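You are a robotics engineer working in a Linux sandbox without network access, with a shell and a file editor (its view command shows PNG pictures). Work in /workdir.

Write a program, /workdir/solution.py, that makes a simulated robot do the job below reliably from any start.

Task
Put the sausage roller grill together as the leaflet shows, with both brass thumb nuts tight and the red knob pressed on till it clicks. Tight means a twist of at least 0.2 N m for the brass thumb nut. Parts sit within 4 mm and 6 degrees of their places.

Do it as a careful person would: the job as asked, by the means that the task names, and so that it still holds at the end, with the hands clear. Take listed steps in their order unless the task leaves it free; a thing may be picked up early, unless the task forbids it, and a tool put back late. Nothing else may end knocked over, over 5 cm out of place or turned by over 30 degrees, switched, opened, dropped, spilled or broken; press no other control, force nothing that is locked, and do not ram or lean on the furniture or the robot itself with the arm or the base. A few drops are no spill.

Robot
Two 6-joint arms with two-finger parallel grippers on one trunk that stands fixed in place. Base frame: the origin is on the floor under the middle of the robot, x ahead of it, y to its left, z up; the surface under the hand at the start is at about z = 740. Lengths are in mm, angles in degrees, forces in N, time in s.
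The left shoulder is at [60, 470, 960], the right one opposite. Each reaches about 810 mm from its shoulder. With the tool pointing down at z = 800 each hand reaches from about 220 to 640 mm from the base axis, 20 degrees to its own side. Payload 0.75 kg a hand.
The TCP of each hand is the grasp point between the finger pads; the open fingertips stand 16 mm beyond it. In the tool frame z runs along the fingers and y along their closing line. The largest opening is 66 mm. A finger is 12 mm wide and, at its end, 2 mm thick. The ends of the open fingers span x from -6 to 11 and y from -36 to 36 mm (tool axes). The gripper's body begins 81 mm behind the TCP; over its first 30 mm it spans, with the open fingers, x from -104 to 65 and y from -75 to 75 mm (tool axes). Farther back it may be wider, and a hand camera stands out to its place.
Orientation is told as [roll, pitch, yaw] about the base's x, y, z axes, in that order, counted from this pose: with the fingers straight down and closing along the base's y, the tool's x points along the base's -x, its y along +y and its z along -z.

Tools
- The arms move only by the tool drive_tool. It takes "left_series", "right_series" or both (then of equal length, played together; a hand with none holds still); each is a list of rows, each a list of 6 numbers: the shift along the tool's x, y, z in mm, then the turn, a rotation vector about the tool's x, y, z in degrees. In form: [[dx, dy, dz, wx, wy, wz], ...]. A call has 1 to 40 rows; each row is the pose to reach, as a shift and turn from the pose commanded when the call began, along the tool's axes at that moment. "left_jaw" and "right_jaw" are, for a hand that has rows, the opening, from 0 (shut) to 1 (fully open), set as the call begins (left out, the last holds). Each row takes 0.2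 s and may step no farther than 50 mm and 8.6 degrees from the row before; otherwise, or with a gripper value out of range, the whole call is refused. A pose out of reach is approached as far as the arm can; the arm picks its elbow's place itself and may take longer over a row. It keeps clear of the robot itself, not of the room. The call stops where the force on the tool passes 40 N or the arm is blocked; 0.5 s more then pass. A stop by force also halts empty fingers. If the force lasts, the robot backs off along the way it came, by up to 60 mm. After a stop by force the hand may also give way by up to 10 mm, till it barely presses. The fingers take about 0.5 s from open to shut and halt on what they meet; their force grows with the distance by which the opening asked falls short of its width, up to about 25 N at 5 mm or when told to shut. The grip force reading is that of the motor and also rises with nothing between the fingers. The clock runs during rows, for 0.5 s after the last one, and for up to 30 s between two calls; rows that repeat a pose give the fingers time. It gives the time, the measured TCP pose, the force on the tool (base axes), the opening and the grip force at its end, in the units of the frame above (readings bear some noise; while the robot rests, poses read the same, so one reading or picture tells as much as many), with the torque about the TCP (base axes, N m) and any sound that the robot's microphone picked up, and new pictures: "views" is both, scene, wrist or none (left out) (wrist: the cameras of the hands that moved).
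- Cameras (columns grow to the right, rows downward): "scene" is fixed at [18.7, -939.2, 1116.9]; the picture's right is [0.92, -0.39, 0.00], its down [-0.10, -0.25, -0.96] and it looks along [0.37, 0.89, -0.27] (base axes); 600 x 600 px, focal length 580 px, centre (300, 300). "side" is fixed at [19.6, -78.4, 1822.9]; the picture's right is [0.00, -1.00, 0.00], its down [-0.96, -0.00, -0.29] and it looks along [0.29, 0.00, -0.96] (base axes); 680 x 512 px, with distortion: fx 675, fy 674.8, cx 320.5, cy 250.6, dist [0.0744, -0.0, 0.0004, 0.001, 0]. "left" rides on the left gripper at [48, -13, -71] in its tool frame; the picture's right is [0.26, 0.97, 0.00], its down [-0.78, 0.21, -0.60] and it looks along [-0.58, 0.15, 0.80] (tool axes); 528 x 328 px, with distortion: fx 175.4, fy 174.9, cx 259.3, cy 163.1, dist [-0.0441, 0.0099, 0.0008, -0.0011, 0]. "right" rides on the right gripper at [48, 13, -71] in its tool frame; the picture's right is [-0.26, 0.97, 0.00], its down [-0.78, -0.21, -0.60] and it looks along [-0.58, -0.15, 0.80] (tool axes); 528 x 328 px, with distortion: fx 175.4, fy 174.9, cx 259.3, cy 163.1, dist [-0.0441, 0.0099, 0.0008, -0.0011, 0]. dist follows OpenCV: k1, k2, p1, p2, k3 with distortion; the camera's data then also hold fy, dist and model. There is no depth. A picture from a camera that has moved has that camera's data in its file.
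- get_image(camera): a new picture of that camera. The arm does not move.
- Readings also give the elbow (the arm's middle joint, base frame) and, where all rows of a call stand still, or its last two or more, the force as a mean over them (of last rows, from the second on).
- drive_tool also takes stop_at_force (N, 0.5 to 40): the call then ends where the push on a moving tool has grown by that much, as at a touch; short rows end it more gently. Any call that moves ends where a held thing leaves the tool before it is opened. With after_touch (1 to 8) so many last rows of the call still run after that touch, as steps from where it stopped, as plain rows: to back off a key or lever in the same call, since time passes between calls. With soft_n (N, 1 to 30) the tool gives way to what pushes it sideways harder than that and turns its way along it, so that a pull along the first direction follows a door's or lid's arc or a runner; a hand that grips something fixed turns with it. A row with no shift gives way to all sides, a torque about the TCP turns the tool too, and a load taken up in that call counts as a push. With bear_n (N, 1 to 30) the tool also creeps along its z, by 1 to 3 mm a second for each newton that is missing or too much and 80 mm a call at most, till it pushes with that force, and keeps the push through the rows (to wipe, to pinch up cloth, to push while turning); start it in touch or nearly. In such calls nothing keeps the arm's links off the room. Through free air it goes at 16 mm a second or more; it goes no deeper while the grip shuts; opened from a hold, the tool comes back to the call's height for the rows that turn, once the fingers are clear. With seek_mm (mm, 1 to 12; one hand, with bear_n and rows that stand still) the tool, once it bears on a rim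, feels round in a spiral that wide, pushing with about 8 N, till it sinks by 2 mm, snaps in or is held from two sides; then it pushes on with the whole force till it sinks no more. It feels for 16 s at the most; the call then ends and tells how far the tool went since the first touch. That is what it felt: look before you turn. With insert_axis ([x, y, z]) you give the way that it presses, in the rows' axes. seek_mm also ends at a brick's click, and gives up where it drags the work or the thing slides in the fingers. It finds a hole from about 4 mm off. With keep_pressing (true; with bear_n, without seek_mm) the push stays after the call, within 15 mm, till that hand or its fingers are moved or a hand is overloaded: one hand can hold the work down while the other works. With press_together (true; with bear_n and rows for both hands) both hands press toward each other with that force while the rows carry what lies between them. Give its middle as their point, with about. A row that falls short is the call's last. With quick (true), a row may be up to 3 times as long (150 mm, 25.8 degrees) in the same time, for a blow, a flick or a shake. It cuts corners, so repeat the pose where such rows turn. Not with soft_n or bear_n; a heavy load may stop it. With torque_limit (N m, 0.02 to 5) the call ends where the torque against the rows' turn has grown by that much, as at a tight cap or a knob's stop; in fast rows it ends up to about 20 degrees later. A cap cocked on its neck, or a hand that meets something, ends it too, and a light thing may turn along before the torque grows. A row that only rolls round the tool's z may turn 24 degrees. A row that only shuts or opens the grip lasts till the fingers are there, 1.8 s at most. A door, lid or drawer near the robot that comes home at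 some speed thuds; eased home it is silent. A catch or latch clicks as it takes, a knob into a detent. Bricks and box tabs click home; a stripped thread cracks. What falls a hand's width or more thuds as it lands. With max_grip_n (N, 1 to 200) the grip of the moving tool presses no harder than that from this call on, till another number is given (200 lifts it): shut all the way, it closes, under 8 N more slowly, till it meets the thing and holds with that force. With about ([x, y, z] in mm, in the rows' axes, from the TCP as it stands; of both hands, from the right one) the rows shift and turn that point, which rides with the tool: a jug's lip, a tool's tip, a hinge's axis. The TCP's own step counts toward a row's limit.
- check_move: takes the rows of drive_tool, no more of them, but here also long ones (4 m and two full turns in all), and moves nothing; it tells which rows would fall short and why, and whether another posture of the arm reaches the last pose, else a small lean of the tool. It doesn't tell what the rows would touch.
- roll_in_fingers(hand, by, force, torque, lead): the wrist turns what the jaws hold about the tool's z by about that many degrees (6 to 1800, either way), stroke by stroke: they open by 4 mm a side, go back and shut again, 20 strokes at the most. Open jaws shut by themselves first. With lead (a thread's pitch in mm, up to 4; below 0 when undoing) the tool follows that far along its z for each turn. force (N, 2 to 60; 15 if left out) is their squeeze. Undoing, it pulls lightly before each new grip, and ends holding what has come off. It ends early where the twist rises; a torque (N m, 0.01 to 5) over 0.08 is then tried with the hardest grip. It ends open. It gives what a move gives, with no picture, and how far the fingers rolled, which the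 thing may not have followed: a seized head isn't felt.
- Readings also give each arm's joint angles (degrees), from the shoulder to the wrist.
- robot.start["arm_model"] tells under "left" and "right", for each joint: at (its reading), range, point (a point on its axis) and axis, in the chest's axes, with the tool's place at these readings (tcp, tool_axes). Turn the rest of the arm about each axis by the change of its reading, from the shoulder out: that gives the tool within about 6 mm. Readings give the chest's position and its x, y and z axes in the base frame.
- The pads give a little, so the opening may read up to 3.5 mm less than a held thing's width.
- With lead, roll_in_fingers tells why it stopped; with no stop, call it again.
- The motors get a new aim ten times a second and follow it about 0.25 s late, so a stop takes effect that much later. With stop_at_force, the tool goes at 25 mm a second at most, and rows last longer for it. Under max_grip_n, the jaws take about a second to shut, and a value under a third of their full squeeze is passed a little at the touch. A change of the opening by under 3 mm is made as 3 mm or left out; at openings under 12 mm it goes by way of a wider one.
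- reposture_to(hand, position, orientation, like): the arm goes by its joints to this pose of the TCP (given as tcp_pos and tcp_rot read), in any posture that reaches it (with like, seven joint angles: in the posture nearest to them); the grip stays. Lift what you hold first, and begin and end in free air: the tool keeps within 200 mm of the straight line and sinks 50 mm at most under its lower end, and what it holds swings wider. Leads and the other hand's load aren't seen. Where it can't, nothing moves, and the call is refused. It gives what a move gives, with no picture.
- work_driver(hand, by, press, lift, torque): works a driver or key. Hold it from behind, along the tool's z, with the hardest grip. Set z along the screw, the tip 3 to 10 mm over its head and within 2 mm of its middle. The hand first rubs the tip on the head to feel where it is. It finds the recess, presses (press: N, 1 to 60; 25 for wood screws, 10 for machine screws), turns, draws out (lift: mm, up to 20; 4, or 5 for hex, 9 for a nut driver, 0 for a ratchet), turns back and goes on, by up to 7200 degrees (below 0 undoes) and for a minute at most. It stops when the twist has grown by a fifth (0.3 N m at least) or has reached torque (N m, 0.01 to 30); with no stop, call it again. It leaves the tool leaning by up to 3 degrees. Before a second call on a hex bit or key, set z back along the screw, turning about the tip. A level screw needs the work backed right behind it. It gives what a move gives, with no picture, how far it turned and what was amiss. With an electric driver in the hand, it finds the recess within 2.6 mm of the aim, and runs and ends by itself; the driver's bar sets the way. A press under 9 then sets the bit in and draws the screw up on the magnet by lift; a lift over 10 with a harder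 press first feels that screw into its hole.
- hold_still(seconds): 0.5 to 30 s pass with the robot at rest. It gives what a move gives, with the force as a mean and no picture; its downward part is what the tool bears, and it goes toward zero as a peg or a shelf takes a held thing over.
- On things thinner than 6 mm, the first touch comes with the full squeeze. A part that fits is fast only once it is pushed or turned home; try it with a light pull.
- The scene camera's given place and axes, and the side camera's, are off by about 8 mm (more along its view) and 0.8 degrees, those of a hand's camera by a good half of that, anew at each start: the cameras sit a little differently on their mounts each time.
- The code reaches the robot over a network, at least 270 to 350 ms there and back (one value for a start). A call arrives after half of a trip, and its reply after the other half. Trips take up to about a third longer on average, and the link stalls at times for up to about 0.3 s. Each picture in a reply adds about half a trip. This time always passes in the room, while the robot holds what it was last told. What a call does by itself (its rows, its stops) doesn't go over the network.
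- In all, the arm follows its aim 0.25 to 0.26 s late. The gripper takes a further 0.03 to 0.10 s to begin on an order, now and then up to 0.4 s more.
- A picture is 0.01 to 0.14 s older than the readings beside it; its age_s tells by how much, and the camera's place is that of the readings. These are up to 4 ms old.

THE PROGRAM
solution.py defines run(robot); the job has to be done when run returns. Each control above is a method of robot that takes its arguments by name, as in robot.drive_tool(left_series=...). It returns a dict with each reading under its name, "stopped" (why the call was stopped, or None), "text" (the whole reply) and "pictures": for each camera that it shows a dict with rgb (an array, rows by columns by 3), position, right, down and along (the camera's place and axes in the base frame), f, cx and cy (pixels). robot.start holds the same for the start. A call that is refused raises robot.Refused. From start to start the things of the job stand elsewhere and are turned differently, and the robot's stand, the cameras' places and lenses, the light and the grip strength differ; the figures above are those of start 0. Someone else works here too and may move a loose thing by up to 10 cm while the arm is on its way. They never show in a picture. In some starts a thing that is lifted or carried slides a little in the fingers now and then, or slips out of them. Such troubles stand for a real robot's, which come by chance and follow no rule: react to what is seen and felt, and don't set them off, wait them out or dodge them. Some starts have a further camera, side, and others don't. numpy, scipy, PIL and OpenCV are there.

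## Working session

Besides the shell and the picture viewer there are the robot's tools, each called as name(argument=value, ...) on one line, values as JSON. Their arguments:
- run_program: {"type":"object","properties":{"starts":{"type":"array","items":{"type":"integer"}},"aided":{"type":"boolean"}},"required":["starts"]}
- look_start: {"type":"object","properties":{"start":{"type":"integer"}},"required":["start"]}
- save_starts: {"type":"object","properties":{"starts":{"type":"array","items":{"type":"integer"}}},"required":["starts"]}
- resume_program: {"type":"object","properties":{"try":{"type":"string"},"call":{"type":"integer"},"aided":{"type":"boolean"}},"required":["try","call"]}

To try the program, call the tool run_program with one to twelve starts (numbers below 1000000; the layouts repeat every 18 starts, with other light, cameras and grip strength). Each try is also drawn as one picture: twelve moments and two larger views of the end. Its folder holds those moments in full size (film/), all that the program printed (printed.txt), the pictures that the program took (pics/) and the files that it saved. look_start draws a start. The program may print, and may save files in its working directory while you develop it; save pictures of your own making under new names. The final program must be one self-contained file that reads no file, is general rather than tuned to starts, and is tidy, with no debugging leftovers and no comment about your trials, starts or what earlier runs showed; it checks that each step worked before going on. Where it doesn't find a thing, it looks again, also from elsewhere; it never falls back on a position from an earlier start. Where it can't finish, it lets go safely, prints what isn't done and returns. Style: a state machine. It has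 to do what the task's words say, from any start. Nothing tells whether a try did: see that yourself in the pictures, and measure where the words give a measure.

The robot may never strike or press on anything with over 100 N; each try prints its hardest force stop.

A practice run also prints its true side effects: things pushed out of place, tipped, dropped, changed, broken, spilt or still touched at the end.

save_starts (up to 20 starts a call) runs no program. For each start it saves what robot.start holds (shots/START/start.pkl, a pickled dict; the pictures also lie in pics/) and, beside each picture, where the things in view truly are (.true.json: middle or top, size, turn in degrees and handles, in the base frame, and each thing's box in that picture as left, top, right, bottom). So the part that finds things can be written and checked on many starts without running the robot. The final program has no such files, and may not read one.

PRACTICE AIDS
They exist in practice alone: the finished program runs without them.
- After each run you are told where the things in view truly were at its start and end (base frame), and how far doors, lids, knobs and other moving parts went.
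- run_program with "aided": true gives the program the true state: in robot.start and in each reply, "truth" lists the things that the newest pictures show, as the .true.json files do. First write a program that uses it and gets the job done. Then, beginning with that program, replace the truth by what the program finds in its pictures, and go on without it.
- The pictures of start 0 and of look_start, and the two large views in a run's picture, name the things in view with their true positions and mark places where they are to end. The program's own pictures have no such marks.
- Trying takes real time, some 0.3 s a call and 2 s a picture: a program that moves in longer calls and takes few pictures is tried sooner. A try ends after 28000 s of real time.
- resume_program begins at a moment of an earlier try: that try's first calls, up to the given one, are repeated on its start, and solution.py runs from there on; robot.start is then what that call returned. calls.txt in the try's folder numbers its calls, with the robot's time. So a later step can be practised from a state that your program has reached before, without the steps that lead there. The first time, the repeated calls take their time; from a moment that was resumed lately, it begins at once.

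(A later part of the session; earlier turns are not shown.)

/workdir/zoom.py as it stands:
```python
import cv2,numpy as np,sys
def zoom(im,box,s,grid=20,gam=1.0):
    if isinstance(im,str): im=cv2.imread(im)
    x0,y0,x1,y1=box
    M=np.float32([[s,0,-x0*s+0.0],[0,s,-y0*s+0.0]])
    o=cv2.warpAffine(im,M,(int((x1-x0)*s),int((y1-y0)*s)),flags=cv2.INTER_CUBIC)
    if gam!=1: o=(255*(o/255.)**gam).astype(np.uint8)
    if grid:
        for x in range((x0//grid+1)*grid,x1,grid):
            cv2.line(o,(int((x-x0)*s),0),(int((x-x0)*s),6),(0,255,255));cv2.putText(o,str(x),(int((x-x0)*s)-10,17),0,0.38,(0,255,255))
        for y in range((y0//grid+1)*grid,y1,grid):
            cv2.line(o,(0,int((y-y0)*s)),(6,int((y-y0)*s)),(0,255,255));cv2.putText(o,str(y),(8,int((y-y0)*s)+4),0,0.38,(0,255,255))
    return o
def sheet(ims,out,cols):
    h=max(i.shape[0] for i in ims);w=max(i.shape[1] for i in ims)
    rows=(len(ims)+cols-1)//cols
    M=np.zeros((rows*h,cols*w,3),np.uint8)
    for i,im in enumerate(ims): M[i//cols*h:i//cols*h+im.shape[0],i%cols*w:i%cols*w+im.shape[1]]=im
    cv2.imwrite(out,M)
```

```bash
cd /workdir; cat src/h_plan.py; cat src/d_parts.py
```

```text
# ---------------------------------------------------------------- choosing grips

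Grip = collections.namedtuple("Grip", "pose width cost")
Stance = collections.namedtuple("Stance", "cost arm grip place", defaults=(np.inf, None, None, None))
STANDOFF, PICK_LIFT, PICK_SPARE, NUT_GAPE = 45.0, 30.0, 14.0, 42.0
by_cost = operator.itemgetter(0)


def grips_at(kind, point, closing, width, depth, leans, cost=0.0, pad=PAD_MIDDLE, signs=(1,)):
    """Grips from above on a point of a part, leaning about the closing line, with the tips a depth below it."""
    for lean, sign in itertools.product(leans, signs):
        approach = turn(lean * closing) @ -Z
        rotation = np.c_[np.cross(sign * closing, approach), sign * closing, approach]
        beyond = min(depth, (depth - 5 * abs(np.sin(lean * RAD))) / max(abs(np.cos(lean * RAD)), 0.1))
        pose = frame(point - rotation @ (pad, 0, FINGERTIP - beyond), rotation)
        if gap_between([(HAND, pose)], [(SHAPES[kind], np.eye(4))]) > 5:
            yield Grip(pose, width, cost)


def pokes_at(point, azimuths, cost=0.0):
    """Ways to have the tips of the shut fingers at a point."""
    for yaw, (tilt, azimuth) in itertools.product(range(0, 360, 90), [(0, 0), *itertools.product(range(6, 49, 6), azimuths)]):
        rotation = pointing(yaw, tilt, azimuth)
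        yield Grip(frame(point - rotation @ (PAD_MIDDLE + 1, 0, FINGERTIP), rotation), 0.0, cost)


def spins(axis, step):
    return [frame(rotation=turn(angle * axis)) for angle in range(0, 360, step)]


GRIPS = {"pan": [*grips_at("pan", np.array([-104.7, 0, 11]), X, 26.1, 7, range(-45, 46, 5), signs=(1, -1)),
                 *grips_at("pan", np.array([93, 0, 10.5]), X, 2.5, 7.5, range(-30, 31, 5), 2.0, signs=(1, -1))],
         "roller": [grip for s in (0, -10, 10, -20, 20) for grip in
                    grips_at("roller", s * Y, X, 25, 7, range(-40, 41, 10), (s / 14) ** 2)],
         "bar": [grip for s in (0, -20, 20, -40, 40) for grip in
                 grips_at("bar", np.array([s, 0, 7]), Y, 15.4, 5.5, range(-50, 51, 10), (s / 25) ** 2)],
         "nut": [*grips_at("nut", 11.5 * Z, Y, 26, 7.5, range(-130, 131, 5), pad=0),
                 *grips_at("nut", 11.5 * Z, Y, 26, 4, range(130, 231, 5), 1.0)],
         "knob": [*grips_at("knob", 15 * Z, Y, 35, 8, range(-130, 131, 5), pad=1),
                  *grips_at("knob", 11 * Z, Y, 35, 8, range(125, 236, 5), 1.0),
                  *grips_at("knob", 18.5 * Z, Y, 35, 3.5, range(-30, 31, 3), 1.5, pad=2)]}
POKES = {"pan": [*pokes_at(np.array([-126, 0, 9]), range(0, 360, 45)), *pokes_at(np.array([80, 0, 8]), range(0, 360, 45), 0.5)],
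         "knob": [*pokes_at((KNOB_HEIGHT + 3) * Z, (0,))]}
SYMMETRIES = {"pan": [np.eye(4)], "bar": spins(Z, 180), "nut": spins(Z, 15), "knob": spins(Z, 10),
              "roller": [flip @ spin for flip in spins(Z, 180) for spin in spins(Y, 10)]}
YAW_PERIOD = {"pan": 360, "roller": 180, "bar": 180, "nut": 1, "knob": 1}


def gape(grip, spare):
    """The opening that leaves a part free; the gripper cannot go straight to a narrow one."""
    return max(grip.width + spare, 13.0) if grip.width else 0.0


def effort(arm, *poses, steepest=62):
    """How awkward the first pose is for an arm; infinite where it cannot take them all."""
    wrist = poses[0][:3, 3] - HAND_LENGTH * poses[0][:3, 2] - arm.shoulder[:3, 3]
    if poses[0][2, 2] > -np.cos(steepest * RAD) or wrist @ wrist > (UPPER_ARM + FOREARM + 10) ** 2:
        return np.inf
    joints = np.array([arm.solve(pose) for pose in poses])
    margins = np.minimum(joints - JOINT_RANGE[:, 0], JOINT_RANGE[:, 1] - joints).min(0)
    if margins.min() < 4 or np.ptp(joints, axis=0).max() > 50 or not all(map(arm.keeps_off_trunk, poses)):
        return np.inf
    lean, stretch = angle_between(poses[0][:3, 2], -Z), max(0, -40 - joints[:2, 2].min())
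    return (lean / 22) ** 2 + (stretch / 12) ** 2 + (np.maximum(0, 20 - margins) ** 2).sum() / 100 + abs(joints[0, 5]) / 400


class Planner:
    """Finds the grips, and the changes of grip, that take a part from where it is to its place."""

    def __init__(self, cell, thing):
        self.cell, self.thing = cell, thing

    def offers(self, grips):
        return [Stance(grip.cost, arm, grip) for arm in self.cell.arms for grip in grips]

    def best(self, offers, pose, lift=PICK_LIFT, spare=PICK_SPARE):
        """Which arm and grip suit the part best at a pose, with room to lift it and to come and go."""
        ranked = []
        for (cost, arm, grip, _), symmetry in itertools.product(offers, SYMMETRIES[self.thing.kind]):
            tool = pose @ symmetry @ grip.pose
            cost += effort(arm, tool, shifted(tool, lift * Z), shifted(tool, -STANDOFF * tool[:3, 2]))
            cost += 2.5 * sum(other is arm and norm(difference(tool, failed)) < 16 for other, failed in self.cell.failures)
            ranked.append(Stance(cost, arm, grip, pose @ symmetry))
        best = Stance()
        for cost, arm, grip, place in sorted(ranked, key=by_cost):
            if cost >= best.cost:
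                break
            tool, opening = place @ grip.pose, gape(grip, spare)
            gap = self.cell.clearance(arm, tool, opening, [self.thing])
            cost += max(0, 5 - gap) ** 2 / 12
            ways = tool @ frame(-10 * Z), tool @ frame(-28 * Z), shifted(tool, lift / 2 * Z)
            if gap > -0.5 and cost < best.cost:
                if all(self.cell.clearance(arm, way, opening, [self.thing]) > min(gap, 3) - 1 for way in ways):
                    best = Stance(cost, arm, grip, place)
        return best

    def each(self, pose, weight, *room):
        """For each arm and grip that can have the part at a pose, the best stance."""
        found = (self.best([offer._replace(cost=0)], pose, *room) for offer in self.offers(GRIPS[self.thing.kind]))
        return [stance._replace(cost=weight * (stance.cost + stance.grip.cost)) for stance in found if stance.arm]

    def meeting(self, giver, taker):
        """Poses of the part as each hand holds it, for passing it from one to the other in the air."""
        give, take = giver.grip, taker.grip
        apart = []
        for symmetry in SYMMETRIES[self.thing.kind]:
            other = symmetry @ take.pose
            tips, wrists = (norm(apply(give.pose, along * Z) - apply(other, along * Z)) for along in (9, -HAND_LENGTH))
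            if tips > 24 and 190 < wrists < 400:
                gap = gap_between(giver.arm.outfit(give.pose, give.width + 14), taker.arm.outfit(other, take.width + 24))
                if gap > 7:
                    apart.append((max(0, 14 - gap) / 5, symmetry))
        best = (np.inf, None, None)
        rolls = range(-60, 61, 15) if self.thing.kind == "roller" else (0,)
        for x, yaw, roll in itertools.product((340, 400), range(0, 360, 20), rolls if apart else ()):
            place = frame((x, 0, TRAVEL_FLOOR + 30), turn(yaw * Z) @ turn(roll * Y))
            held = place @ give.pose
            first = effort(giver.arm, held, held @ frame(-80 * Z), steepest=75)
            for cost, symmetry in apart if first < best[0] else ():
                tool = place @ symmetry @ take.pose
                if (apply(tool, -HAND_LENGTH * Z) - apply(held, -HAND_LENGTH * Z))[1] * taker.arm.side > 100:
                    cost += first + effort(taker.arm, tool, tool @ frame(-80 * Z), steepest=75)
                    best = min(best, (cost, place, place @ symmetry), key=by_cost)
        return best[1:]

    def free_spots(self, arms, roll=0):
        """Poses on the board, clear of everything else and well apart, the handiest for some arms first."""
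        board, thing, taken = self.cell.board, self.thing, []
        others = [(other.shape, other.pose) for other in self.cell.world.known() if other not in (thing, board)]
        turns = [turn(yaw * Z) @ turn(roll * X) for yaw in range(0, 360 if roll else YAW_PERIOD[thing.kind], 90)]
        spots, border = [], 25 if roll == 90 or thing.kind == "roller" else 4
        for rotation in turns:
            skin = thing.shape.skin @ rotation.T
            room, height = BOARD_HALF - np.abs(skin[:, :2]).max(0) - border, -skin[:, 2].min()
            spots += [board.pose @ frame((x, y, height), rotation) for x in range(-144, 145, 12) for y in range(-420, 421, 15)
                      if abs(x) < room[0] and abs(y) < room[1]]
        spots.sort(key=lambda spot: 0.1 * norm(spot[:3, 3] - thing.position)
                   + sum(max(60, abs(norm(spot[:3, 3] - arm.shoulder[:3, 3]) - 460)) for arm in arms))
        for least, spot in itertools.product((12, 4), spots):
            if all(norm(difference(spot, other)) > 35 for other in taken) and gap_between([(thing.shape, spot)], others) > least:
                taken.append(spot)
                yield spot

    def cradle_spots(self):
        """The empty seats of the cradle, where a roller cannot run away."""
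        others = [other.position for other in self.cell.world.all("roller") if other is not self.thing]
        spots = [self.cell.cradle.pose @ seat for seat in SEATS if self.thing.kind == "roller"]
        return [spot for spot in spots if all(norm(spot[:3, 3] - other) > 40 for other in others)]

    def way_station(self, picks, takers, spots):
        """The cheapest plan that puts the part down at one of some spots, where one of the takers can have it."""
        best = (np.inf, None)
        doubled = [[stance._replace(cost=2 * stance.cost) for stance in side] for side in (picks, takers)]
        for spot in spots:
            down, up = (self.best(side, spot) for side in doubled)
            if down.arm and up.arm:
                pick = next(pick for pick in picks if pick.arm is down.arm and pick.grip is down.grip)
                best = min(best, ((down.cost + up.cost) / 2, [pick, down, None]), key=by_cost)
        return best

    def plan(self, goals, lift, spare, detour):
        """The stance for picking the part up and those that follow it, for the cheapest of some (cost, goal) pairs.

        The last is None where the part is to be put down on the way, which costs a detour. Gives None if there is no way.
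        """
        picks = self.each(self.thing.pose, 0.5)
        places = [place._replace(cost=place.cost + cost) for cost, goal in goals for place in self.each(goal, 1.5, lift, spare)]
        pairs = sorted(((pick.cost + place.cost, pick, place) for pick in picks for place in places), key=by_cost)
        best = next(((cost, [pick, place]) for cost, pick, place in pairs if pick.arm is place.arm and pick.grip is place.grip),
                    (np.inf, None))
        for cost, pick, place in pairs if self.thing.kind not in ("nut", "knob") else ():
            if cost + 5 < best[0] and pick.arm is not place.arm:
                give, take = self.meeting(pick, place)
                if give is not None:
                    best = cost + 5, [pick, pick._replace(place=give), place._replace(place=take), place]
        if pairs and best[0] > pairs[0][0] + detour and (self.thing.kind != "roller" or not best[1]):
            arms = [stance.arm for stance in pairs[0][1:]]
            cost, plan = self.way_station(picks, places, itertools.islice(self.free_spots(arms), 8))
            best = min(best, (cost + detour, plan), key=by_cost)
        fallen = picks and angle_between(self.thing.pose[:3, 2], Z) > 10
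        if fallen and (self.thing.kind == "knob" or self.thing.kind == "nut" and not best[1]):
            return self.righting(picks) or best[1]
        return best[1]

    def righting(self, picks):
        """A plan that lays a fallen part down a step nearer to upright, or else where there is room to tip it."""
        for roll, least, most in ((0, 0, 53), (90, 0, 53), (180, 124, 146)):
            takers = self.offers([grip for grip in GRIPS[self.thing.kind] if least <= angle_between(grip.pose[:3, 2], -Z) < most])
            plan = self.way_station(picks, takers, itertools.islice(self.free_spots([picks[0].arm], roll), 16))[1]
            if plan:
                return plan
        return None

    def set_aside(self, arm):
        """Where the arm can put down the part that it holds, which may have to swing between the pads as it lands."""
        pad = frame((PAD_MIDDLE, 0, FINGERTIP - 4))
        swings = [(angle, pad @ frame(rotation=turn(angle * Y)) @ inverse(pad)) for angle in range(-75, 76, 15)]
        offers = [Stance((angle / 12) ** 2, arm, Grip(inverse(swung @ self.thing.local), arm.gripped, 0)) for angle, swung in swings]
        free = list(itertools.islice(self.free_spots([arm]), 10))
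        for spots, height in [(self.cradle_spots(), 0), *itertools.product([free], (0, 5, 10, 20, 40))]:
            stance = min((self.best(offers, shifted(spot, height * Z)) for spot in spots), key=by_cost, default=Stance())
            if stance.arm:
                return stance
        raise Trouble(f"there is no room to put the {self.thing.kind} down")

    def strokes(self, seat):
        """For screwing: the arm, the grip, and the angles about the stud between which that grip can turn."""
        runs, angles = [], np.arange(-360, 361, 6)
        for _, arm, grip, _ in self.offers([grip for grip in GRIPS["nut"] if grip.pose[2, 2] < -0.5]):
            tools = [seat @ flat(0, 0, 0, angle) @ grip.pose for angle in angles[:60]]
            free = [effort(arm, tool, shifted(tool, 9 * Z)) < np.inf and arm.solve(shifted(tool, 6 * Z))[2] > -54
                    and self.cell.clearance(arm, tool, NUT_GAPE, [self.thing]) > 1 for tool in tools]
            lean = angle_between(grip.pose[:3, 2], -Z)
            for fine, run in itertools.groupby(range(len(angles)), key=lambda index: free[index % 60]):
                run = angles[list(run)]
                half = min(np.ptp(run) / 2, 180 if lean < 1 else 54)
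                if fine and half > 10:
                    runs.append((lean - 2 * half, arm, grip, run.mean() + half, run.mean() - half))
        if not runs:
            raise Trouble("the nut cannot be reached for screwing")
        return min(runs, key=by_cost)[1:]


# ---------------------------------------------------------------- the parts

TABLE_TOP, BOARD_TOP = 740.0, 752.0
BOARD_HALF = np.array([160.0, 440.0])
BODY_HALF = np.array([100.0, 123.5])
WALLS = (-52.5, 117.5)
BAY_MIDDLE, BAY_FLOOR, LIP_TOP, SLOT_BOTTOM, WALL_TOP = 32.5, 46.0, 69.0, 80.0, 108.0
SLOTS = 33.0 * np.arange(-2, 3)
STUD_X, STUD_TOP, PIN_TOP = 90.0, 131.5, 122.0
SPINDLE, BOX_TOP = np.array([-45.1, -94.5, 73.5]), 60.0
ROLLER_RADIUS, PIN_RADIUS, CRADLE_HEIGHT = 12.5, 3.5, 21.5
BAR_HEIGHT, NUT_HEIGHT, NUT_BOSS, NUT_RADIUS, KNOB_HEIGHT, KNOB_RADIUS = 10.5, 16.0, 7.0, 13.0, 21.5, 17.5
FINGERTIP, PAD_MIDDLE = 16.0, 3.0


def rectangle(half, z=0.0):
    return np.array([(-half[0], -half[1], z), (half[0], -half[1], z), (half[0], half[1], z), (-half[0], half[1], z)])


def board_shape():
    shape = Shape()
    shape.prism(rectangle(BOARD_HALF), (TABLE_TOP - BOARD_TOP) * Z, BLUE, edges=False)
    for z in (0, TABLE_TOP - BOARD_TOP):
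        shape.loop(rectangle(BOARD_HALF, z))
    return shape.finish()


def body_shape():
    """x runs from the label to the back, y from the control box to the far wall."""
    shape, (deep, wide), feet = Shape(), BODY_HALF, 5.0
    box_side, bay = WALLS[0] - 6, (WALLS[0] + 6, WALLS[1] - 6)
    shape.box((-deep, deep), (box_side, wide), (feet, BAY_FLOOR), STEEL, edges=False)
    shape.box((-deep, deep), (-wide, box_side), (feet, BOX_TOP), STEEL, edges=False)
    shape.box((deep - 5.4, deep), bay, (BAY_FLOOR, LIP_TOP), STEEL)
    shape.loop(rectangle(BODY_HALF, feet))
    shape.loop(rectangle((deep, (wide + box_side) / 2), BOX_TOP) + (box_side - wide) / 2 * Y)
    shape.loop(rectangle((deep, (bay[1] - bay[0]) / 2), BAY_FLOOR) + BAY_MIDDLE * Y)
    for x in (-deep, deep):
        for y, low, high in ((-wide, feet, BOX_TOP), (box_side, BOX_TOP, WALL_TOP), (bay[0], BAY_FLOOR, WALL_TOP),
                             (bay[1], BAY_FLOOR, WALL_TOP), (wide, feet, WALL_TOP)):
            shape.line((x, y, low), (x, y, high))
    notch = [(-7.5, WALL_TOP), (-4.6, WALL_TOP - 3.3), (-4.6, SLOT_BOTTOM)]
    notch += [(-x, z) for x, z in reversed(notch)]
    comb = [(-deep, WALL_TOP)] + [(slot + x, z) for slot in SLOTS for x, z in notch] + [(deep, WALL_TOP)]
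    for wall in WALLS:
        shape.box((-deep, deep), (wall - 6, wall + 6), (BAY_FLOOR, SLOT_BOTTOM), STEEL, edges=False)
        for tooth in np.split(np.array([(-deep, SLOT_BOTTOM), *comb, (deep, SLOT_BOTTOM)]), range(5, 34, 6)):
            shape.prism([(x, wall - 6, z) for x, z in tooth], 12 * Y, STEEL, edges=False)
        for ((xa, za), (xb, zb)), y in itertools.product(itertools.pairwise(comb), (wall - 6, wall + 6)):
            shape.line((xa, y, za), (xb, y, zb))
        for x, z in comb:
            shape.line((x, wall - 6, z), (x, wall + 6, z))
        for x, top in ((-STUD_X, STUD_TOP), (STUD_X, PIN_TOP)):
            shape.rod((x, wall, WALL_TOP), (x, wall, top), 2.8, STEEL, (False, True))
    dial = np.r_[SPINDLE[:2], BOX_TOP + 1.8]
    shape.rod(dial, SPINDLE, 2.8, STEEL, (False, True))
    shape.ring(np.array([40.5, -94.7, BOX_TOP + 2.4]), Z, 4.3, RED, 16)
    for angle in np.linspace(-120, 120, 11):
        dot = dial + 24 * heading(angle)
        for way in (heading(angle), heading(angle + 90)):
            shape.line(dot - 5 * way, dot + 5 * way, DARK_LINE, step=10)
    for x in np.linspace(-60, 60, 13):
        shape.line((x, -wide, 14), (x, -wide, 39.7), DARK_LINE, step=8)
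    shape.loop(np.array([(-deep, 98, 11), (-deep, -34, 11), (-deep, -34, 28), (-deep, 98, 28)]), RED)
    return shape.finish()


def pan_shape():
    """The origin lies under the middle of the tray, and the handle points along -x."""
    shape, deep, wide, high = Shape(), 94.2, 77.5, 15.2
    shape.box((-deep, deep), (-wide, wide), (0, 2), STEEL, edges=False)
    for side in (-1, 1):
        shape.box(sorted((side * deep, side * (deep - 2.5))), (-wide, wide), (0, high), STEEL, edges=False)
        shape.box((-deep, deep), sorted((side * wide, side * (wide - 2.5))), (0, high), STEEL, edges=False)
    for z in (0, high):
        corners = rectangle((deep, wide), z)
        for a, b in zip(corners, np.roll(corners, -1, axis=0)):
            shape.line(a + 5 * unit(b - a), b - 5 * unit(b - a))
    shape.box((-117.8, -deep), (-21.3, 21.3), (2, 18.4), BLACK)
    return shape.finish()


def roller_shape():
    shape = Shape()
    shape.rod(-74 * Y, 74 * Y, ROLLER_RADIUS, STEEL)
    for end in (-Y, Y):
        shape.rod(74 * end, 78 * end, 10.5, STEEL, (False, True))
        shape.rod(78 * end, 94 * end, PIN_RADIUS, STEEL, (False, True))
    return shape.finish()


def bar_shape():
    shape = Shape()
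    shape.prism(rectangle((100, 7.7)), BAR_HEIGHT * Z, BLACK)
    for x in (-STUD_X, STUD_X):
        shape.ring(np.array([x, 0, BAR_HEIGHT]), Z, 3.7, INK, 20)
    return shape.finish()


def nut_shape():
    shape = Shape()
    shape.rod(NUT_BOSS * Z, NUT_HEIGHT * Z, NUT_RADIUS, BRASS)
    shape.rod(0 * Z, NUT_BOSS * Z, 7, BRASS, (True, False))
    shape.ring(NUT_HEIGHT * Z, Z, 2.6, INK, 16)
    return shape.finish()


def knob_shape():
    shape = Shape()
    shape.rod(0 * Z, KNOB_HEIGHT * Z, KNOB_RADIUS, RED)
    return shape.finish()


def cradle_shape():
    shape = Shape()
    for rail in ((80.4, 90.5), (-90.5, -80.4)):
        shape.box((-135, 135), rail, (0, 17.2), WOOD)
        for x, side in itertools.product(1 + 58 * np.arange(-2, 3), (-1, 1)):
            shape.box(sorted((x + 3.5 * side, x + 13 * side)), rail, (17.2, 24.1), WOOD)
    for x in (-87.2, 87.2):
        shape.box((x - 8, x + 8), (-80.4, 80.4), (0, 4.6), WOOD)
    return shape.finish()


def finger_shape(side):
    """One finger in tool axes, with its pad at y = 0."""
    shape, mirror = Shape(), np.array([1, side, 1])
    far_tip, near_tip, back_tip = mirror * [(-1, 0, FINGERTIP), (8.6, 0, FINGERTIP), (8.6, 2, FINGERTIP)]
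    far_root, back_root = mirror * [(-26.1, 6.8, -55), (16.9, 20.2, -25)]
    rest = mirror * [(-1, 2, FINGERTIP), (17, 4, -25), (-26.1, 33.5, -55), (20, 6.8, -45), (20, 29, -45)]
    shape.solid([far_tip, near_tip, back_tip, far_root, back_root, *rest], BLACK)
    profile = ((20, -38), (27, -45), (31, -52), (31, -62), (-28, -58), (-28, -80), (22, -80))
    shape.solid(mirror * [(x, y, z) for x, z in profile for y in (6, 28)], BLACK)
    for a, b in ((far_tip, near_tip), (far_tip, far_root), (back_tip, back_root)):
        shape.line(a, b, step=0.8)
    return shape.finish()


def hand_shape():
    """The gripper's body and the housings on either side of it, in tool axes."""
    shape = Shape()
    shape.box((-30, 30), (-75, 75), (-115, -81), BLACK)
    shape.box((-104, 30), (-30, 30), (-200, -81), BLACK)
    shape.box((-117, -104), (-30, 30), (-138, -102), BLACK)
    shape.box((30, 65), (-35, 35), (-115, -75), BLACK)
    return shape.finish()


def room_shape():
    """The table, and the room behind the board where the leaflet leans, in the board's frame."""
    shape, table = Shape(), TABLE_TOP - BOARD_TOP
    shape.box((-600, 600), (-900, 900), (table - 100, table), NOTHING)
    shape.prism([(180, -330, table), (420, -330, table), (420, -330, 260), (290, -330, 260)], 660 * Y, NOTHING)
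    return shape.finish()


SHAPES = {"board": board_shape(), "body": body_shape(), "pan": pan_shape(), "roller": roller_shape(),
          "bar": bar_shape(), "nut": nut_shape(), "knob": knob_shape(), "cradle": cradle_shape()}
SEATS = [frame((1 + 58 * k, 0, CRADLE_HEIGHT)) for k in range(-2, 3)]
FINGERS, HAND, ROOM = (finger_shape(-1), finger_shape(1)), hand_shape(), room_shape()
HAND_CORNERS = HAND.skin[ConvexHull(HAND.skin).vertices]
```

```bash
cd /workdir; grep -n "==\|TROUBLE\|released\|confirmed\|plan\|pushed\|push \|pressed\|stopped\|HEARD\|poke" runs/040_start9910/log.txt | cut -c1-200 | head -40; echo ...; grep -n "poke" runs/040_start9910/log.txt; tail -60 runs/040_start9910/log.txt | cut -c1-200
```

```text
3:== take_stock the pan 0.0 call 0
20:== choose the pan 81.8 call 36
22:== fetch the pan 81.8 call 36
23:plan [('r', 5, [-105.0, 4.0, 20.0]), ('r', 5, [-105.0, 4.0, 20.0])]
38:== fetch the pan 133.0 call 54
39:plan [('r', 5, [93.0, -2.0, 20.0]), ('r', 5, [93.0, -2.0, 20.0])]
47:== fit the pan 154.9 call 63
76:  released True [[1.3, 1.0, -9.2], [1.3, 0.1, -8.8], [2.0, -0.0, -4.0], [2.0, 0.9, -4.4]]
79:  confirmed [[3.7, 1.2, -8.6], [3.7, 1.7, -5.3], [3.2, 1.6, -1.3], [3.3, 1.1, -4.6]]
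80:TROUBLE in fit: the pan is not in its place
82:== recover the pan 202.6 call 86
87:== fetch the pan 213.1 call 94
88:plan [('r', 5, [93.0, 4.0, 19.0]), ('r', 5, [93.0, 4.0, 19.0])]
97:== fit the pan 229.4 call 103
122:  released True [[0.0, -0.0, 0.1], [0.0, -0.3, -0.0], [0.3, -0.3, -0.0], [0.3, -0.0, 0.1]]
124:== fasten the pan 262.8 call 123
125:poke right 0.0 [80. -4. 24.]
127:  pushed 7 41.91235217362396 45.12785684958406 [10.7  9.8 -0.3]
128:    push [-5.9  1.   0. ] [3.4 0.1 0.3 5.5 1.2 0.1] q [-1.  -0.1  0.1  3.6  0.6 -0.5] [  6.7 -10.2   4.1]
130:  pushed 7 41.91235217362396 41.34474638339661
133:== check the pan 289.4 call 132
135:== choose roller 1 289.4 call 132
137:== fetch roller 1 289.4 call 132
138:plan [('l', 14, [-0.0, -15.0, 9.0]), ('l', 31, [-0.0, -15.0, 9.0]), ('r', 62, [-0.0, -16.0, 9.0]), ('r', 22, [-0.0, -16.0, 9.0])]
163:== fit roller 1 347.3 call 160
177:  released True [[-0.2, -0.0, -0.0], [-0.2, -0.0, -0.0]]
179:== fasten roller 1 370.2 call 171
180:== check roller 1 370.2 call 171
182:== choose roller 2 370.2 call 171
184:== fetch roller 2 370.2 call 171
185:plan [('l', 20, [-0.0, -16.0, 9.0]), ('l', 62, [-0.0, -16.0, 9.0]), ('r', 31, [-0.0, -15.0, 9.0]), ('r', 14, [-0.0, -15.0, 9.0])]
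209:== fit roller 2 423.3 call 197
223:  released True [[0.2, -0.2, -0.1], [-0.1, -0.2, -0.0]]
225:== fasten roller 2 451.4 call 209
226:== check roller 2 451.4 call 209
228:== choose roller 3 451.4 call 209
230:== fetch roller 3 451.4 call 209
231:plan [('l', 0, [-0.0, -23.0, 9.0]), ('l', 60, [-0.0, -23.0, 9.0]), ('r', 70, [-0.0, -13.0, 9.0]), ('r', 20, [-0.0, -13.0, 9.0])]
255:== fit roller 3 506.7 call 236
273:  released True [[-0.5, 0.1, 0.0], [-0.5, 0.1, 0.1]]
...
125:poke right 0.0 [80. -4. 24.]
1072:poke left 48.0 [-11.89  -4.    35.21]
1093:poke left 36.0 [-9.4  -4.   37.44]
      track knob 0 0.62/60 13.1 [ 0.2 -0.  -0.1 -0.   0.4  0. ]
      track knob 1 0.62/60 13.3 [ 0.3 -0.  -0.2 -0.   0.5  0. ]
  steer [[1.6, 0.8, -0.3]] 0.60/96
      settle [-1.6 -0.7 -0.3  0.5  0.4  0.3] [-9.5  7.8  1.5] 
      settle [ 0.5 -0.2  0.3  0.4 -0.2 -0.1] [-4.4  3.6  2.2] 
      track knob 0 0.62/60 13.2 [ 0.1 -0.  -0.1  0.   0.1 -0. ]
      track knob 1 0.63/59 13.8 [ 0.2 -0.  -0.2  0.   0.2 -0. ]
  steer [[-0.3, -0.2, 0.2]] 0.64/93
      track knob 0 0.58/60 10.9 [ 0.  -0.  -0.   0.   0.1 -0. ]
      track knob 1 0.58/60 10.8 [ 0.1 -0.  -0.1  0.   0.1 -0. ]
  lowered [[0.2, 0.2, -9.8]] [-6.9  6.1  2.8]
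      track knob 0 0.72/48 14.8 [-0.   0.1  0.6 -0.4 -0.4 -0. ]
      track knob 1 0.77/46 16.9 [-0.3  0.3  0.2 -1.3 -1.5 -0. ]
  released True [[-0.0, 0.1, 0.6]]
checkpoint theknobin call 1014
== fasten the knob 1954.1 call 1014
poke left 48.0 [-11.89  -4.    35.21]
      settle [ 0.5 -4.3 -1.1 -0.2 -0.1 -0.4] [-8.2  9.7  2.7] 
      settle [-0.5 -0.1 -0.8 -0.   0.3 -0.2] [ 11.2 -13.4  -2.6] 
HEARD ['snap']
    push [ -0.  -0. -16.] [ 0.2  2.5  1.8 -4.1  3.2 -0.2] q [ 0.2 -0.3  0.2 -3.   1.6  0.3] [ 7.7 -5.5 17.2]
    let off [-0.2 -0.4  0.5  0.1  1.2 -0.6] [-11.8  14.1  -4.3]
  pressed [-3.3  3.4 -2.3 -0.7  2.6  1.5] ['snap']
stopped: stopped in row 4 (left hand): the force on the tool passed its limit at 40 N (the readings are from after the stop); the commanded pose is now the measured one
TROUBLE in fasten: stopped in row 4 (left hand): the force on the tool passed its limit at 40 N (the readings are from after the stop); the commanded pose is now the measured one
checkpoint trouble1021 call 1021
== recover the knob 1970.2 call 1021
      ODD cradle 0.23/213
      track body 0 0.04/127 None [0. 0. 0. 0. 0. 0.]
      track body 1 0.10/136 None [0. 0. 0. 0. 0. 0.]
    spotted body [514. -75. 820.] 0.31/55
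      ODD board 0.01/73
      ODD cradle 0.05/155
      ODD body 0.25/49
      track knob 0 0.62/31 6.2 [ 0.3 -0.2  0.   0.3  0.   0. ]
      track knob 1 0.74/30 9.6 [-0.7 -2.  -3.5  1.7  0.4  0. ]
== fasten the knob 2010.4 call 1033
poke left 36.0 [-9.4  -4.   37.44]
      settle [-2.  -1.2 -0.9 -0.2  0.1  0.1] [-9.4  9.8  0.5] 
      settle [-0.5 -0.  -0.6 -0.2 -0.   0.2] [-6.5  6.5  0.5] 
    push [ -0.  -0. -16.] [ 0.2  2.4  1.7  0.5  3.1 -0.2] q [-0.   0.   0.1  0.6  1.1 -0.5] [ 13.1 -12.8  18.2]
    let off [ 0.1 -0.1 -0.5 -0.2  0.5  0.4] [-2.5  0.6 -1.8]
  pressed [-2.1  3.1 -3.1  1.   0.7  0.1] ['snap']
      ODD board 0.01/30
      ODD cradle 0.06/164
      track knob 0 0.75/47 15.5 [ 0.   0.1 -2.   0.5  0.3  0. ]
      track knob 1 0.80/48 18.2 [-0.5  1.5 -3.2  2.8  1.3  0. ]
== check the knob 2031.6 call 1042
  checked [ 0.2 -0.4 -0.2]
== choose [] 2031.6 call 1042
== inspect [] 2031.6 call 1042
      ODD board 0.01/102
      ODD cradle 0.06/198
      track body 0 0.36/75 72.9 [ 0.   0.4 -0.1  0.   0.   0.2]
      track body 1 0.35/77 71.4 [ 0.   0.6 -0.1  0.   0.   0.2]
      track pan 0 0.47/33 1.7 [ 0.3 -0.  -0.  -0.   0.   0.1]
      track pan 1 0.67/26 6.4 [ 2.   0.8  1.7 -0.6 -0.6  0.6]
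  inspected [[-0.9, -1.0, 0.7], [-0.9, -2.9, 0.8], [0.6, -2.9, 0.2], [0.6, -1.1, 0.1]]
== withdraw [] 2040.6 call 1045
== report [] 2044.5 call 1046
```

```bash
cd /workdir; n=$(grep -n "== fetch the knob" runs/040_start11714/log.txt | head -1 | cut -d: -f1); tail -n +$n runs/040_start11714/log.txt | grep -v "track\|ODD" | cut -c1-200 | head -120
```

```text
== fetch the knob 1219.4 call 558
  ends [168. 168. 168. 169. 169. 169. 170. 169.] [170. 170. 169. 171. 171. 170. 171. 168.] 1.0
plan [('r', 15, [-2.0, 0.0, 32.0]), ('r', 15, [-2.0, 0.0, 32.0])]
      settle [-2.2  0.9 -0.7  0.2  0.5  0.4] [-0.5 -0.1  3.7] 
      settle [ 0.8 -0.3 -0.2  0.2 -0.1 -0.2] [-4.3  0.1  1.9] 
  gripped knob 34.0 [ 0.  -0.8 -0.2  0.  -0.2 -0.2]
== fit the knob 1241.2 call 569
      settle [ 0.8 -1.4 -2.7  0.  -0.  -0.1] [17.6 13.3 -0.9] 
      settle [-1.2 -0.5 -2.2 -0.1  0.2  0.2] [ 2.5  1.6 -3.4] 
      settle [ 1.3  1.5  4.3  0.4 -0.5  0.2] [12.8  8.9 -1.2] 
      settle [-1.6 -0.8 -3.1 -0.2  0.3  0.4] [-6.4 -3.7  0.7] 
  steer [[0.2, -3.3, 1.4]] 0.36/61
      settle [3.4 0.7 1.4 0.2 0.3 0.2] [-1.8 -1.8  0.8] 
      settle [-0.7  0.4 -1.9 -0.1  0.8  0.1] [18.1 13.4 -1.2] 
      settle [2.1 0.8 3.1 0.3 0.3 0. ] [16.4 12.6 -1. ] 
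      settle [-0.  -0.9  0.1 -0.2  0.8  0.5] [15.9 13.1 -0.6] 
  steer [[-0.6, 0.2, -0.7]] 0.36/54
  lowered [[0.3, -1.3, -2.6]] [11.6  8.4 -1. ]
  down [[-0.5, -1.1, 1.8]] [-9.6 -7.   3. ]
  released True [[-0.3, 0.1, -4.5]]
checkpoint theknobin call 588
== fasten the knob 1275.5 call 588
poke right 23.99999999999999 [-2.85 -0.   40.74]
      settle [ 0.5 -1.4 -0.   0.3 -0.3  0.1] [-10.7  -8.4   2.7] 
      settle [ 1.7 -0.9  0.1  0.2 -0.3 -0. ] [-9.7 -9.5  2.2] 
      settle [ 0.9 -0.7 -0.   0.  -0.5 -0. ] [12.5  9.1 -1.6] 
    push [ -0.  -0. -16.] [-0.   2.2  1.5  3.6  1.8 -0. ] q [-0.7 -0.  -0.1  2.8  0.4 -0.2] [12.4  6.8 20.1]
    let off [ 0.  -0.2  0.1  0.5  0.  -0.6] [ 4.8  3.  -1.5]
  pressed [-1.  -1.6 -1.5  1.9  1.9 -1.4] []
    push [ -0.  -0. -22.] [-0.   3.   2.   4.8  2.5 -0. ] q [-0.9  0.2 -0.3  3.6  0.7  0.2] [11.9  5.4 25.1]
    let off [-0.  -0.  -0.   0.3  0.2  0. ] [ 4.8  3.3 -2.3]
  pressed [-3.2 -0.1 -1.7  2.6  2.7 -1.6] []
    push [ -0.  -0. -28.] [-0.1  3.8  2.6  6.   3.2 -0. ] q [-1.1  0.1 -0.2  4.3  1.  -0. ] [12.4  6.  31.9]
    let off [-0.  -0.1  0.1 -0.3 -0.4 -0.1] [ 3.3  1.7 -1.6]
  pressed [-4.6 -1.7 -1.8  3.   3.7 -2.1] []
TROUBLE in fasten: the knob did not click
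checkpoint trouble601 call 601
== recover the knob 1302.1 call 601
== fasten the knob 1313.9 call 608
poke right 17.999999999999986 [-1.14 -0.   40.95]
      settle [-0.7 -1.  -0.2  0.1  0.3 -0.4] [-12.1  -7.5   2.7] 
      settle [ 1.4  0.3 -0.   0.2 -0.2 -0.3] [0.7 0.5 2.4] 
      settle [ 0.5  0.1 -0.   0.  -0.1 -0.1] [6.  5.1 0.6] 
    push [ -0.  -0. -16.] [-0.   2.2  1.5 -0.9  1.6 -0. ] q [ 0.2 -0.1  0.2 -0.8  0.4  0. ] [ 3.   2.6 17.5]
    let off [ 0.1 -0.1  0.1 -0.1  0.4 -0.2] [ 3.2  1.8 -1.8]
  pressed [-1.6 -1.3 -1.1 -1.  -0.   0.4] []
    push [ -0.  -0. -22.] [-0.   3.   2.  -1.2  2.1 -0. ] q [ 0.2  0.2 -0.1 -0.5  0.5 -0.1] [-1.7 -0.8 24.2]
    let off [ 0.1  0.1 -0.3 -0.2  0.   0.2] [-2.8 -1.7 -4. ]
  pressed [-2.8 -0.9 -1.2 -1.   0.3  0.6] []
stopped: stopped in row 11 (right hand): the force on the tool passed its limit at 40 N (the readings are from after the stop); the commanded pose is now the measured one
TROUBLE in fasten: stopped in row 11 (right hand): the force on the tool passed its limit at 40 N (the readings are from after the stop); the commanded pose is now the measured one
checkpoint trouble618 call 618
== recover the knob 1336.8 call 618
== fasten the knob 1349.2 call 625
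poke right 17.999999999999986 [-8.75  0.   38.48]
      settle [-0.3  0.5  0.7  0.1 -0.1  0.6] [-8.2 -6.3  4.4] 
HEARD ['snap']
    push [ -0.  -0. -16.] [-0.   2.2  1.4  2.6  1.5  0. ] q [-0.5  0.3 -0.3  1.7  0.4  0. ] [ 0.1 -1.8 17.8]
    let off [-0.2  0.2 -0.3  0.1  0.1 -0. ] [ 0.9 -0.6 -2.1]
  pressed [-0.5 -0.7 -2.   1.2  1.3 -0.9] ['snap']
== check the knob 1374.4 call 633
  checked [-0.1 -0.6 -0.1]
== choose [] 1374.4 call 633
== inspect [] 1374.4 call 633
  inspected [[-1.4, -2.0, -0.5], [-1.4, -2.0, -0.3], [-1.4, -2.0, 0.0], [-1.4, -2.0, -0.3]]
== withdraw [] 1387.9 call 636
== report [] 1393.3 call 638
```

```bash
cd /workdir; cat dev/env.py | head -120; cat dev/walk.py; ls runs/040_start11714 | head -40; cat dev/t62.py
```

```text
import sys,glob,pickle,time,os
sys.path[:0]=['/workdir','/workdir/dev']
from base0 import load,Rec,pose as read_pose,down
from zoom import zoom,sheet
for f in sorted(glob.glob('/workdir/src/[a-z]_*.py')): exec(compile(open(f).read(),f,'exec'))
np.set_printoptions(precision=2,suppress=True,linewidth=200)
def draw(pic,E,s=2,im=None):
    if im is None: im=cv2.resize(np.clip(pic.rgb,0,255).astype(np.uint8)[...,::-1],None,fx=s,fy=s,interpolation=cv2.INTER_CUBIC)
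    if E is None: return im
    w=getattr(E,'weight',np.ones(len(E.pixels)))
    for p,n,ww,t in zip(E.pixels,E.normals,w,E.telling):
        q=(p+.5)*s-.5;d=np.array([-n[1],n[0]])*s*.8
        cv2.line(im,tuple(((q-d)*8).astype(int)),tuple(((q+d)*8).astype(int)),((0,255,0) if t else (255,255,0)) if ww>.4 else (0,0,255),1,cv2.LINE_AA,3)
    return im
def log(*a):
    with open('log.txt' if '/runs/' in os.getcwd() else '/dev/stdout','a') as f: print(*a,file=f)
SHOTS=[]
def snap(C,A,tag='',s=1.0):
    W=C.world;E,_=W.edges(A,W.known());E.search(A.picture,4);E.weight=E.weigh(np.zeros(len(E.points)),1.)[0]
    im=draw(A.picture,E,s);cv2.putText(im,tag,(4,int(320*s)),0,.5,(0,255,255));SHOTS.append(im)
    for i in range(0,len(SHOTS),9): sheet(SHOTS[i:i+9],f'sheet{i//9}.png',3)
class Done(Exception): pass
class Replay:
    """replays a log; raises Done at its end or at call `upto`"""
    Refused=type('Refused',(Exception,),{})
    def __init__(s,run,upto=10**9): s.L=load(glob.glob(f'/workdir/runs/{run}*/log.pkl')[0]);s.start=s.L[0][2];s.i=0;s.upto=upto
    def __getattr__(s,n):
        def f(**k):
            s.i+=1
            if s.i>=min(len(s.L),s.upto+1) or s.L[s.i][0]!=n: raise Done(f'{s.i} {n}')
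            return s.L[s.i][2]
        return f
class Rec:
    def __init__(s,robot,n=0):
        s.r=robot;s.start=robot.start;s.Refused=robot.Refused;s.n=n;s.f=open('log.pkl','wb');pickle.dump(('start',{},robot.start),s.f)
    def __getattr__(s,n):
        def f(**k):
            s.n+=1;r=getattr(s.r,n)(**k);pickle.dump((n,k,r),s.f);s.f.flush();return r
        return f
def _shared():
    d={('S',k):v for k,v in SHAPES.items()}
    return d
def _pic(d): return Picture(d)
_init=Picture.__init__
def _keep(s,d): _init(s,d);s.data=d
Picture.__init__=_keep;Picture.__reduce__=lambda s:(_pic,(s.data,))
def save(robot,tag,obj):
    ids={id(v):k for k,v in _shared().items()};ids[id(robot)]='robot'
    class P(pickle.Pickler):
        def persistent_id(s,o): return ids.get(id(o))
    with open(f'cp_{tag}.pkl','wb') as f: P(f).dump((robot.n,obj))
    log('checkpoint',tag,'call',robot.n)
def resume(robot,run,tag):
    sh=_shared();sh['robot']=robot
    class U(pickle.Unpickler):
        def persistent_load(s,k): return sh[k]
        def find_class(s,m,n): return getattr(robot,'Refused',KeyError) if n=='Refused' else super().find_class(m,n)
    n,obj=U(open(glob.glob(f'/workdir/runs/{run}*/cp_{tag}.pkl')[0],'rb')).load()
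    if robot is not None: robot.n=n
    return obj
def extra(reply): return [l.strip() for l in reply['text'].split('\n') if l.strip() and not l.strip().startswith(('left_','right_','t:','chest'))]
ONLY=[]
def run(robot): Assembly(Rec(robot)).run()
def go_on(robot,run,tag,state,patch=None):
    robot=Rec(robot);A=resume(robot,run,tag)
    if patch: patch(A)
    A.take_stock=getattr(A,state);A.run()
from rp import *
import env
def walk(run,tag,upto):
    """yields (A, arm, call) at each picture after a checkpoint, with the arms' readings kept up"""
    R=Replay(run);A=resume(R,run,tag)
    for i in range(R.n+1,min(upto+1,len(R.L))):
        n,k,r=R.L[i]
        if n=='get_image':
            arm=getattr(A,k['camera']);arm.picture=Picture(r['pictures'][arm.name]);A.looker=arm;yield A,arm,i
        else:
            for arm in A.arms: arm.take(r)
calls.txt
cp_bar1.pkl
cp_bar1in.pkl
cp_bar2.pkl
cp_bar2in.pkl
cp_nut1.pkl
cp_nut1in.pkl
cp_nut2.pkl
cp_nut2in.pkl
cp_roller1.pkl
cp_roller1in.pkl
cp_roller2.pkl
cp_roller2in.pkl
cp_roller3.pkl
cp_roller3in.pkl
cp_roller4.pkl
cp_roller4in.pkl
cp_roller5.pkl
cp_roller5in.pkl
cp_theknob.pkl
cp_theknobin.pkl
cp_thepan.pkl
cp_thepanin.pkl
cp_trouble601.pkl
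cp_trouble618.pkl
film
film.png
log.pkl
log.txt
pics
printed.txt
solution.py
from env import *
class R: pass
run=sys.argv[1];rows=[]
for f in glob.glob(f'/workdir/runs/{run}*/cp_*.pkl'):
    tag=f.split('cp_')[-1][:-4]
    if len(sys.argv)>2 and not any(k in tag for k in sys.argv[2:]): continue
    r=R();r.Refused=KeyError;A=resume(r,run,tag);rows.append((r.n,tag,A.body.position[:2].round(1),round(yaw_of(A.body.pose),1),A.board.position[:2].round(1)))
for r in sorted(rows,key=lambda r:r[0]): print(*r)
```

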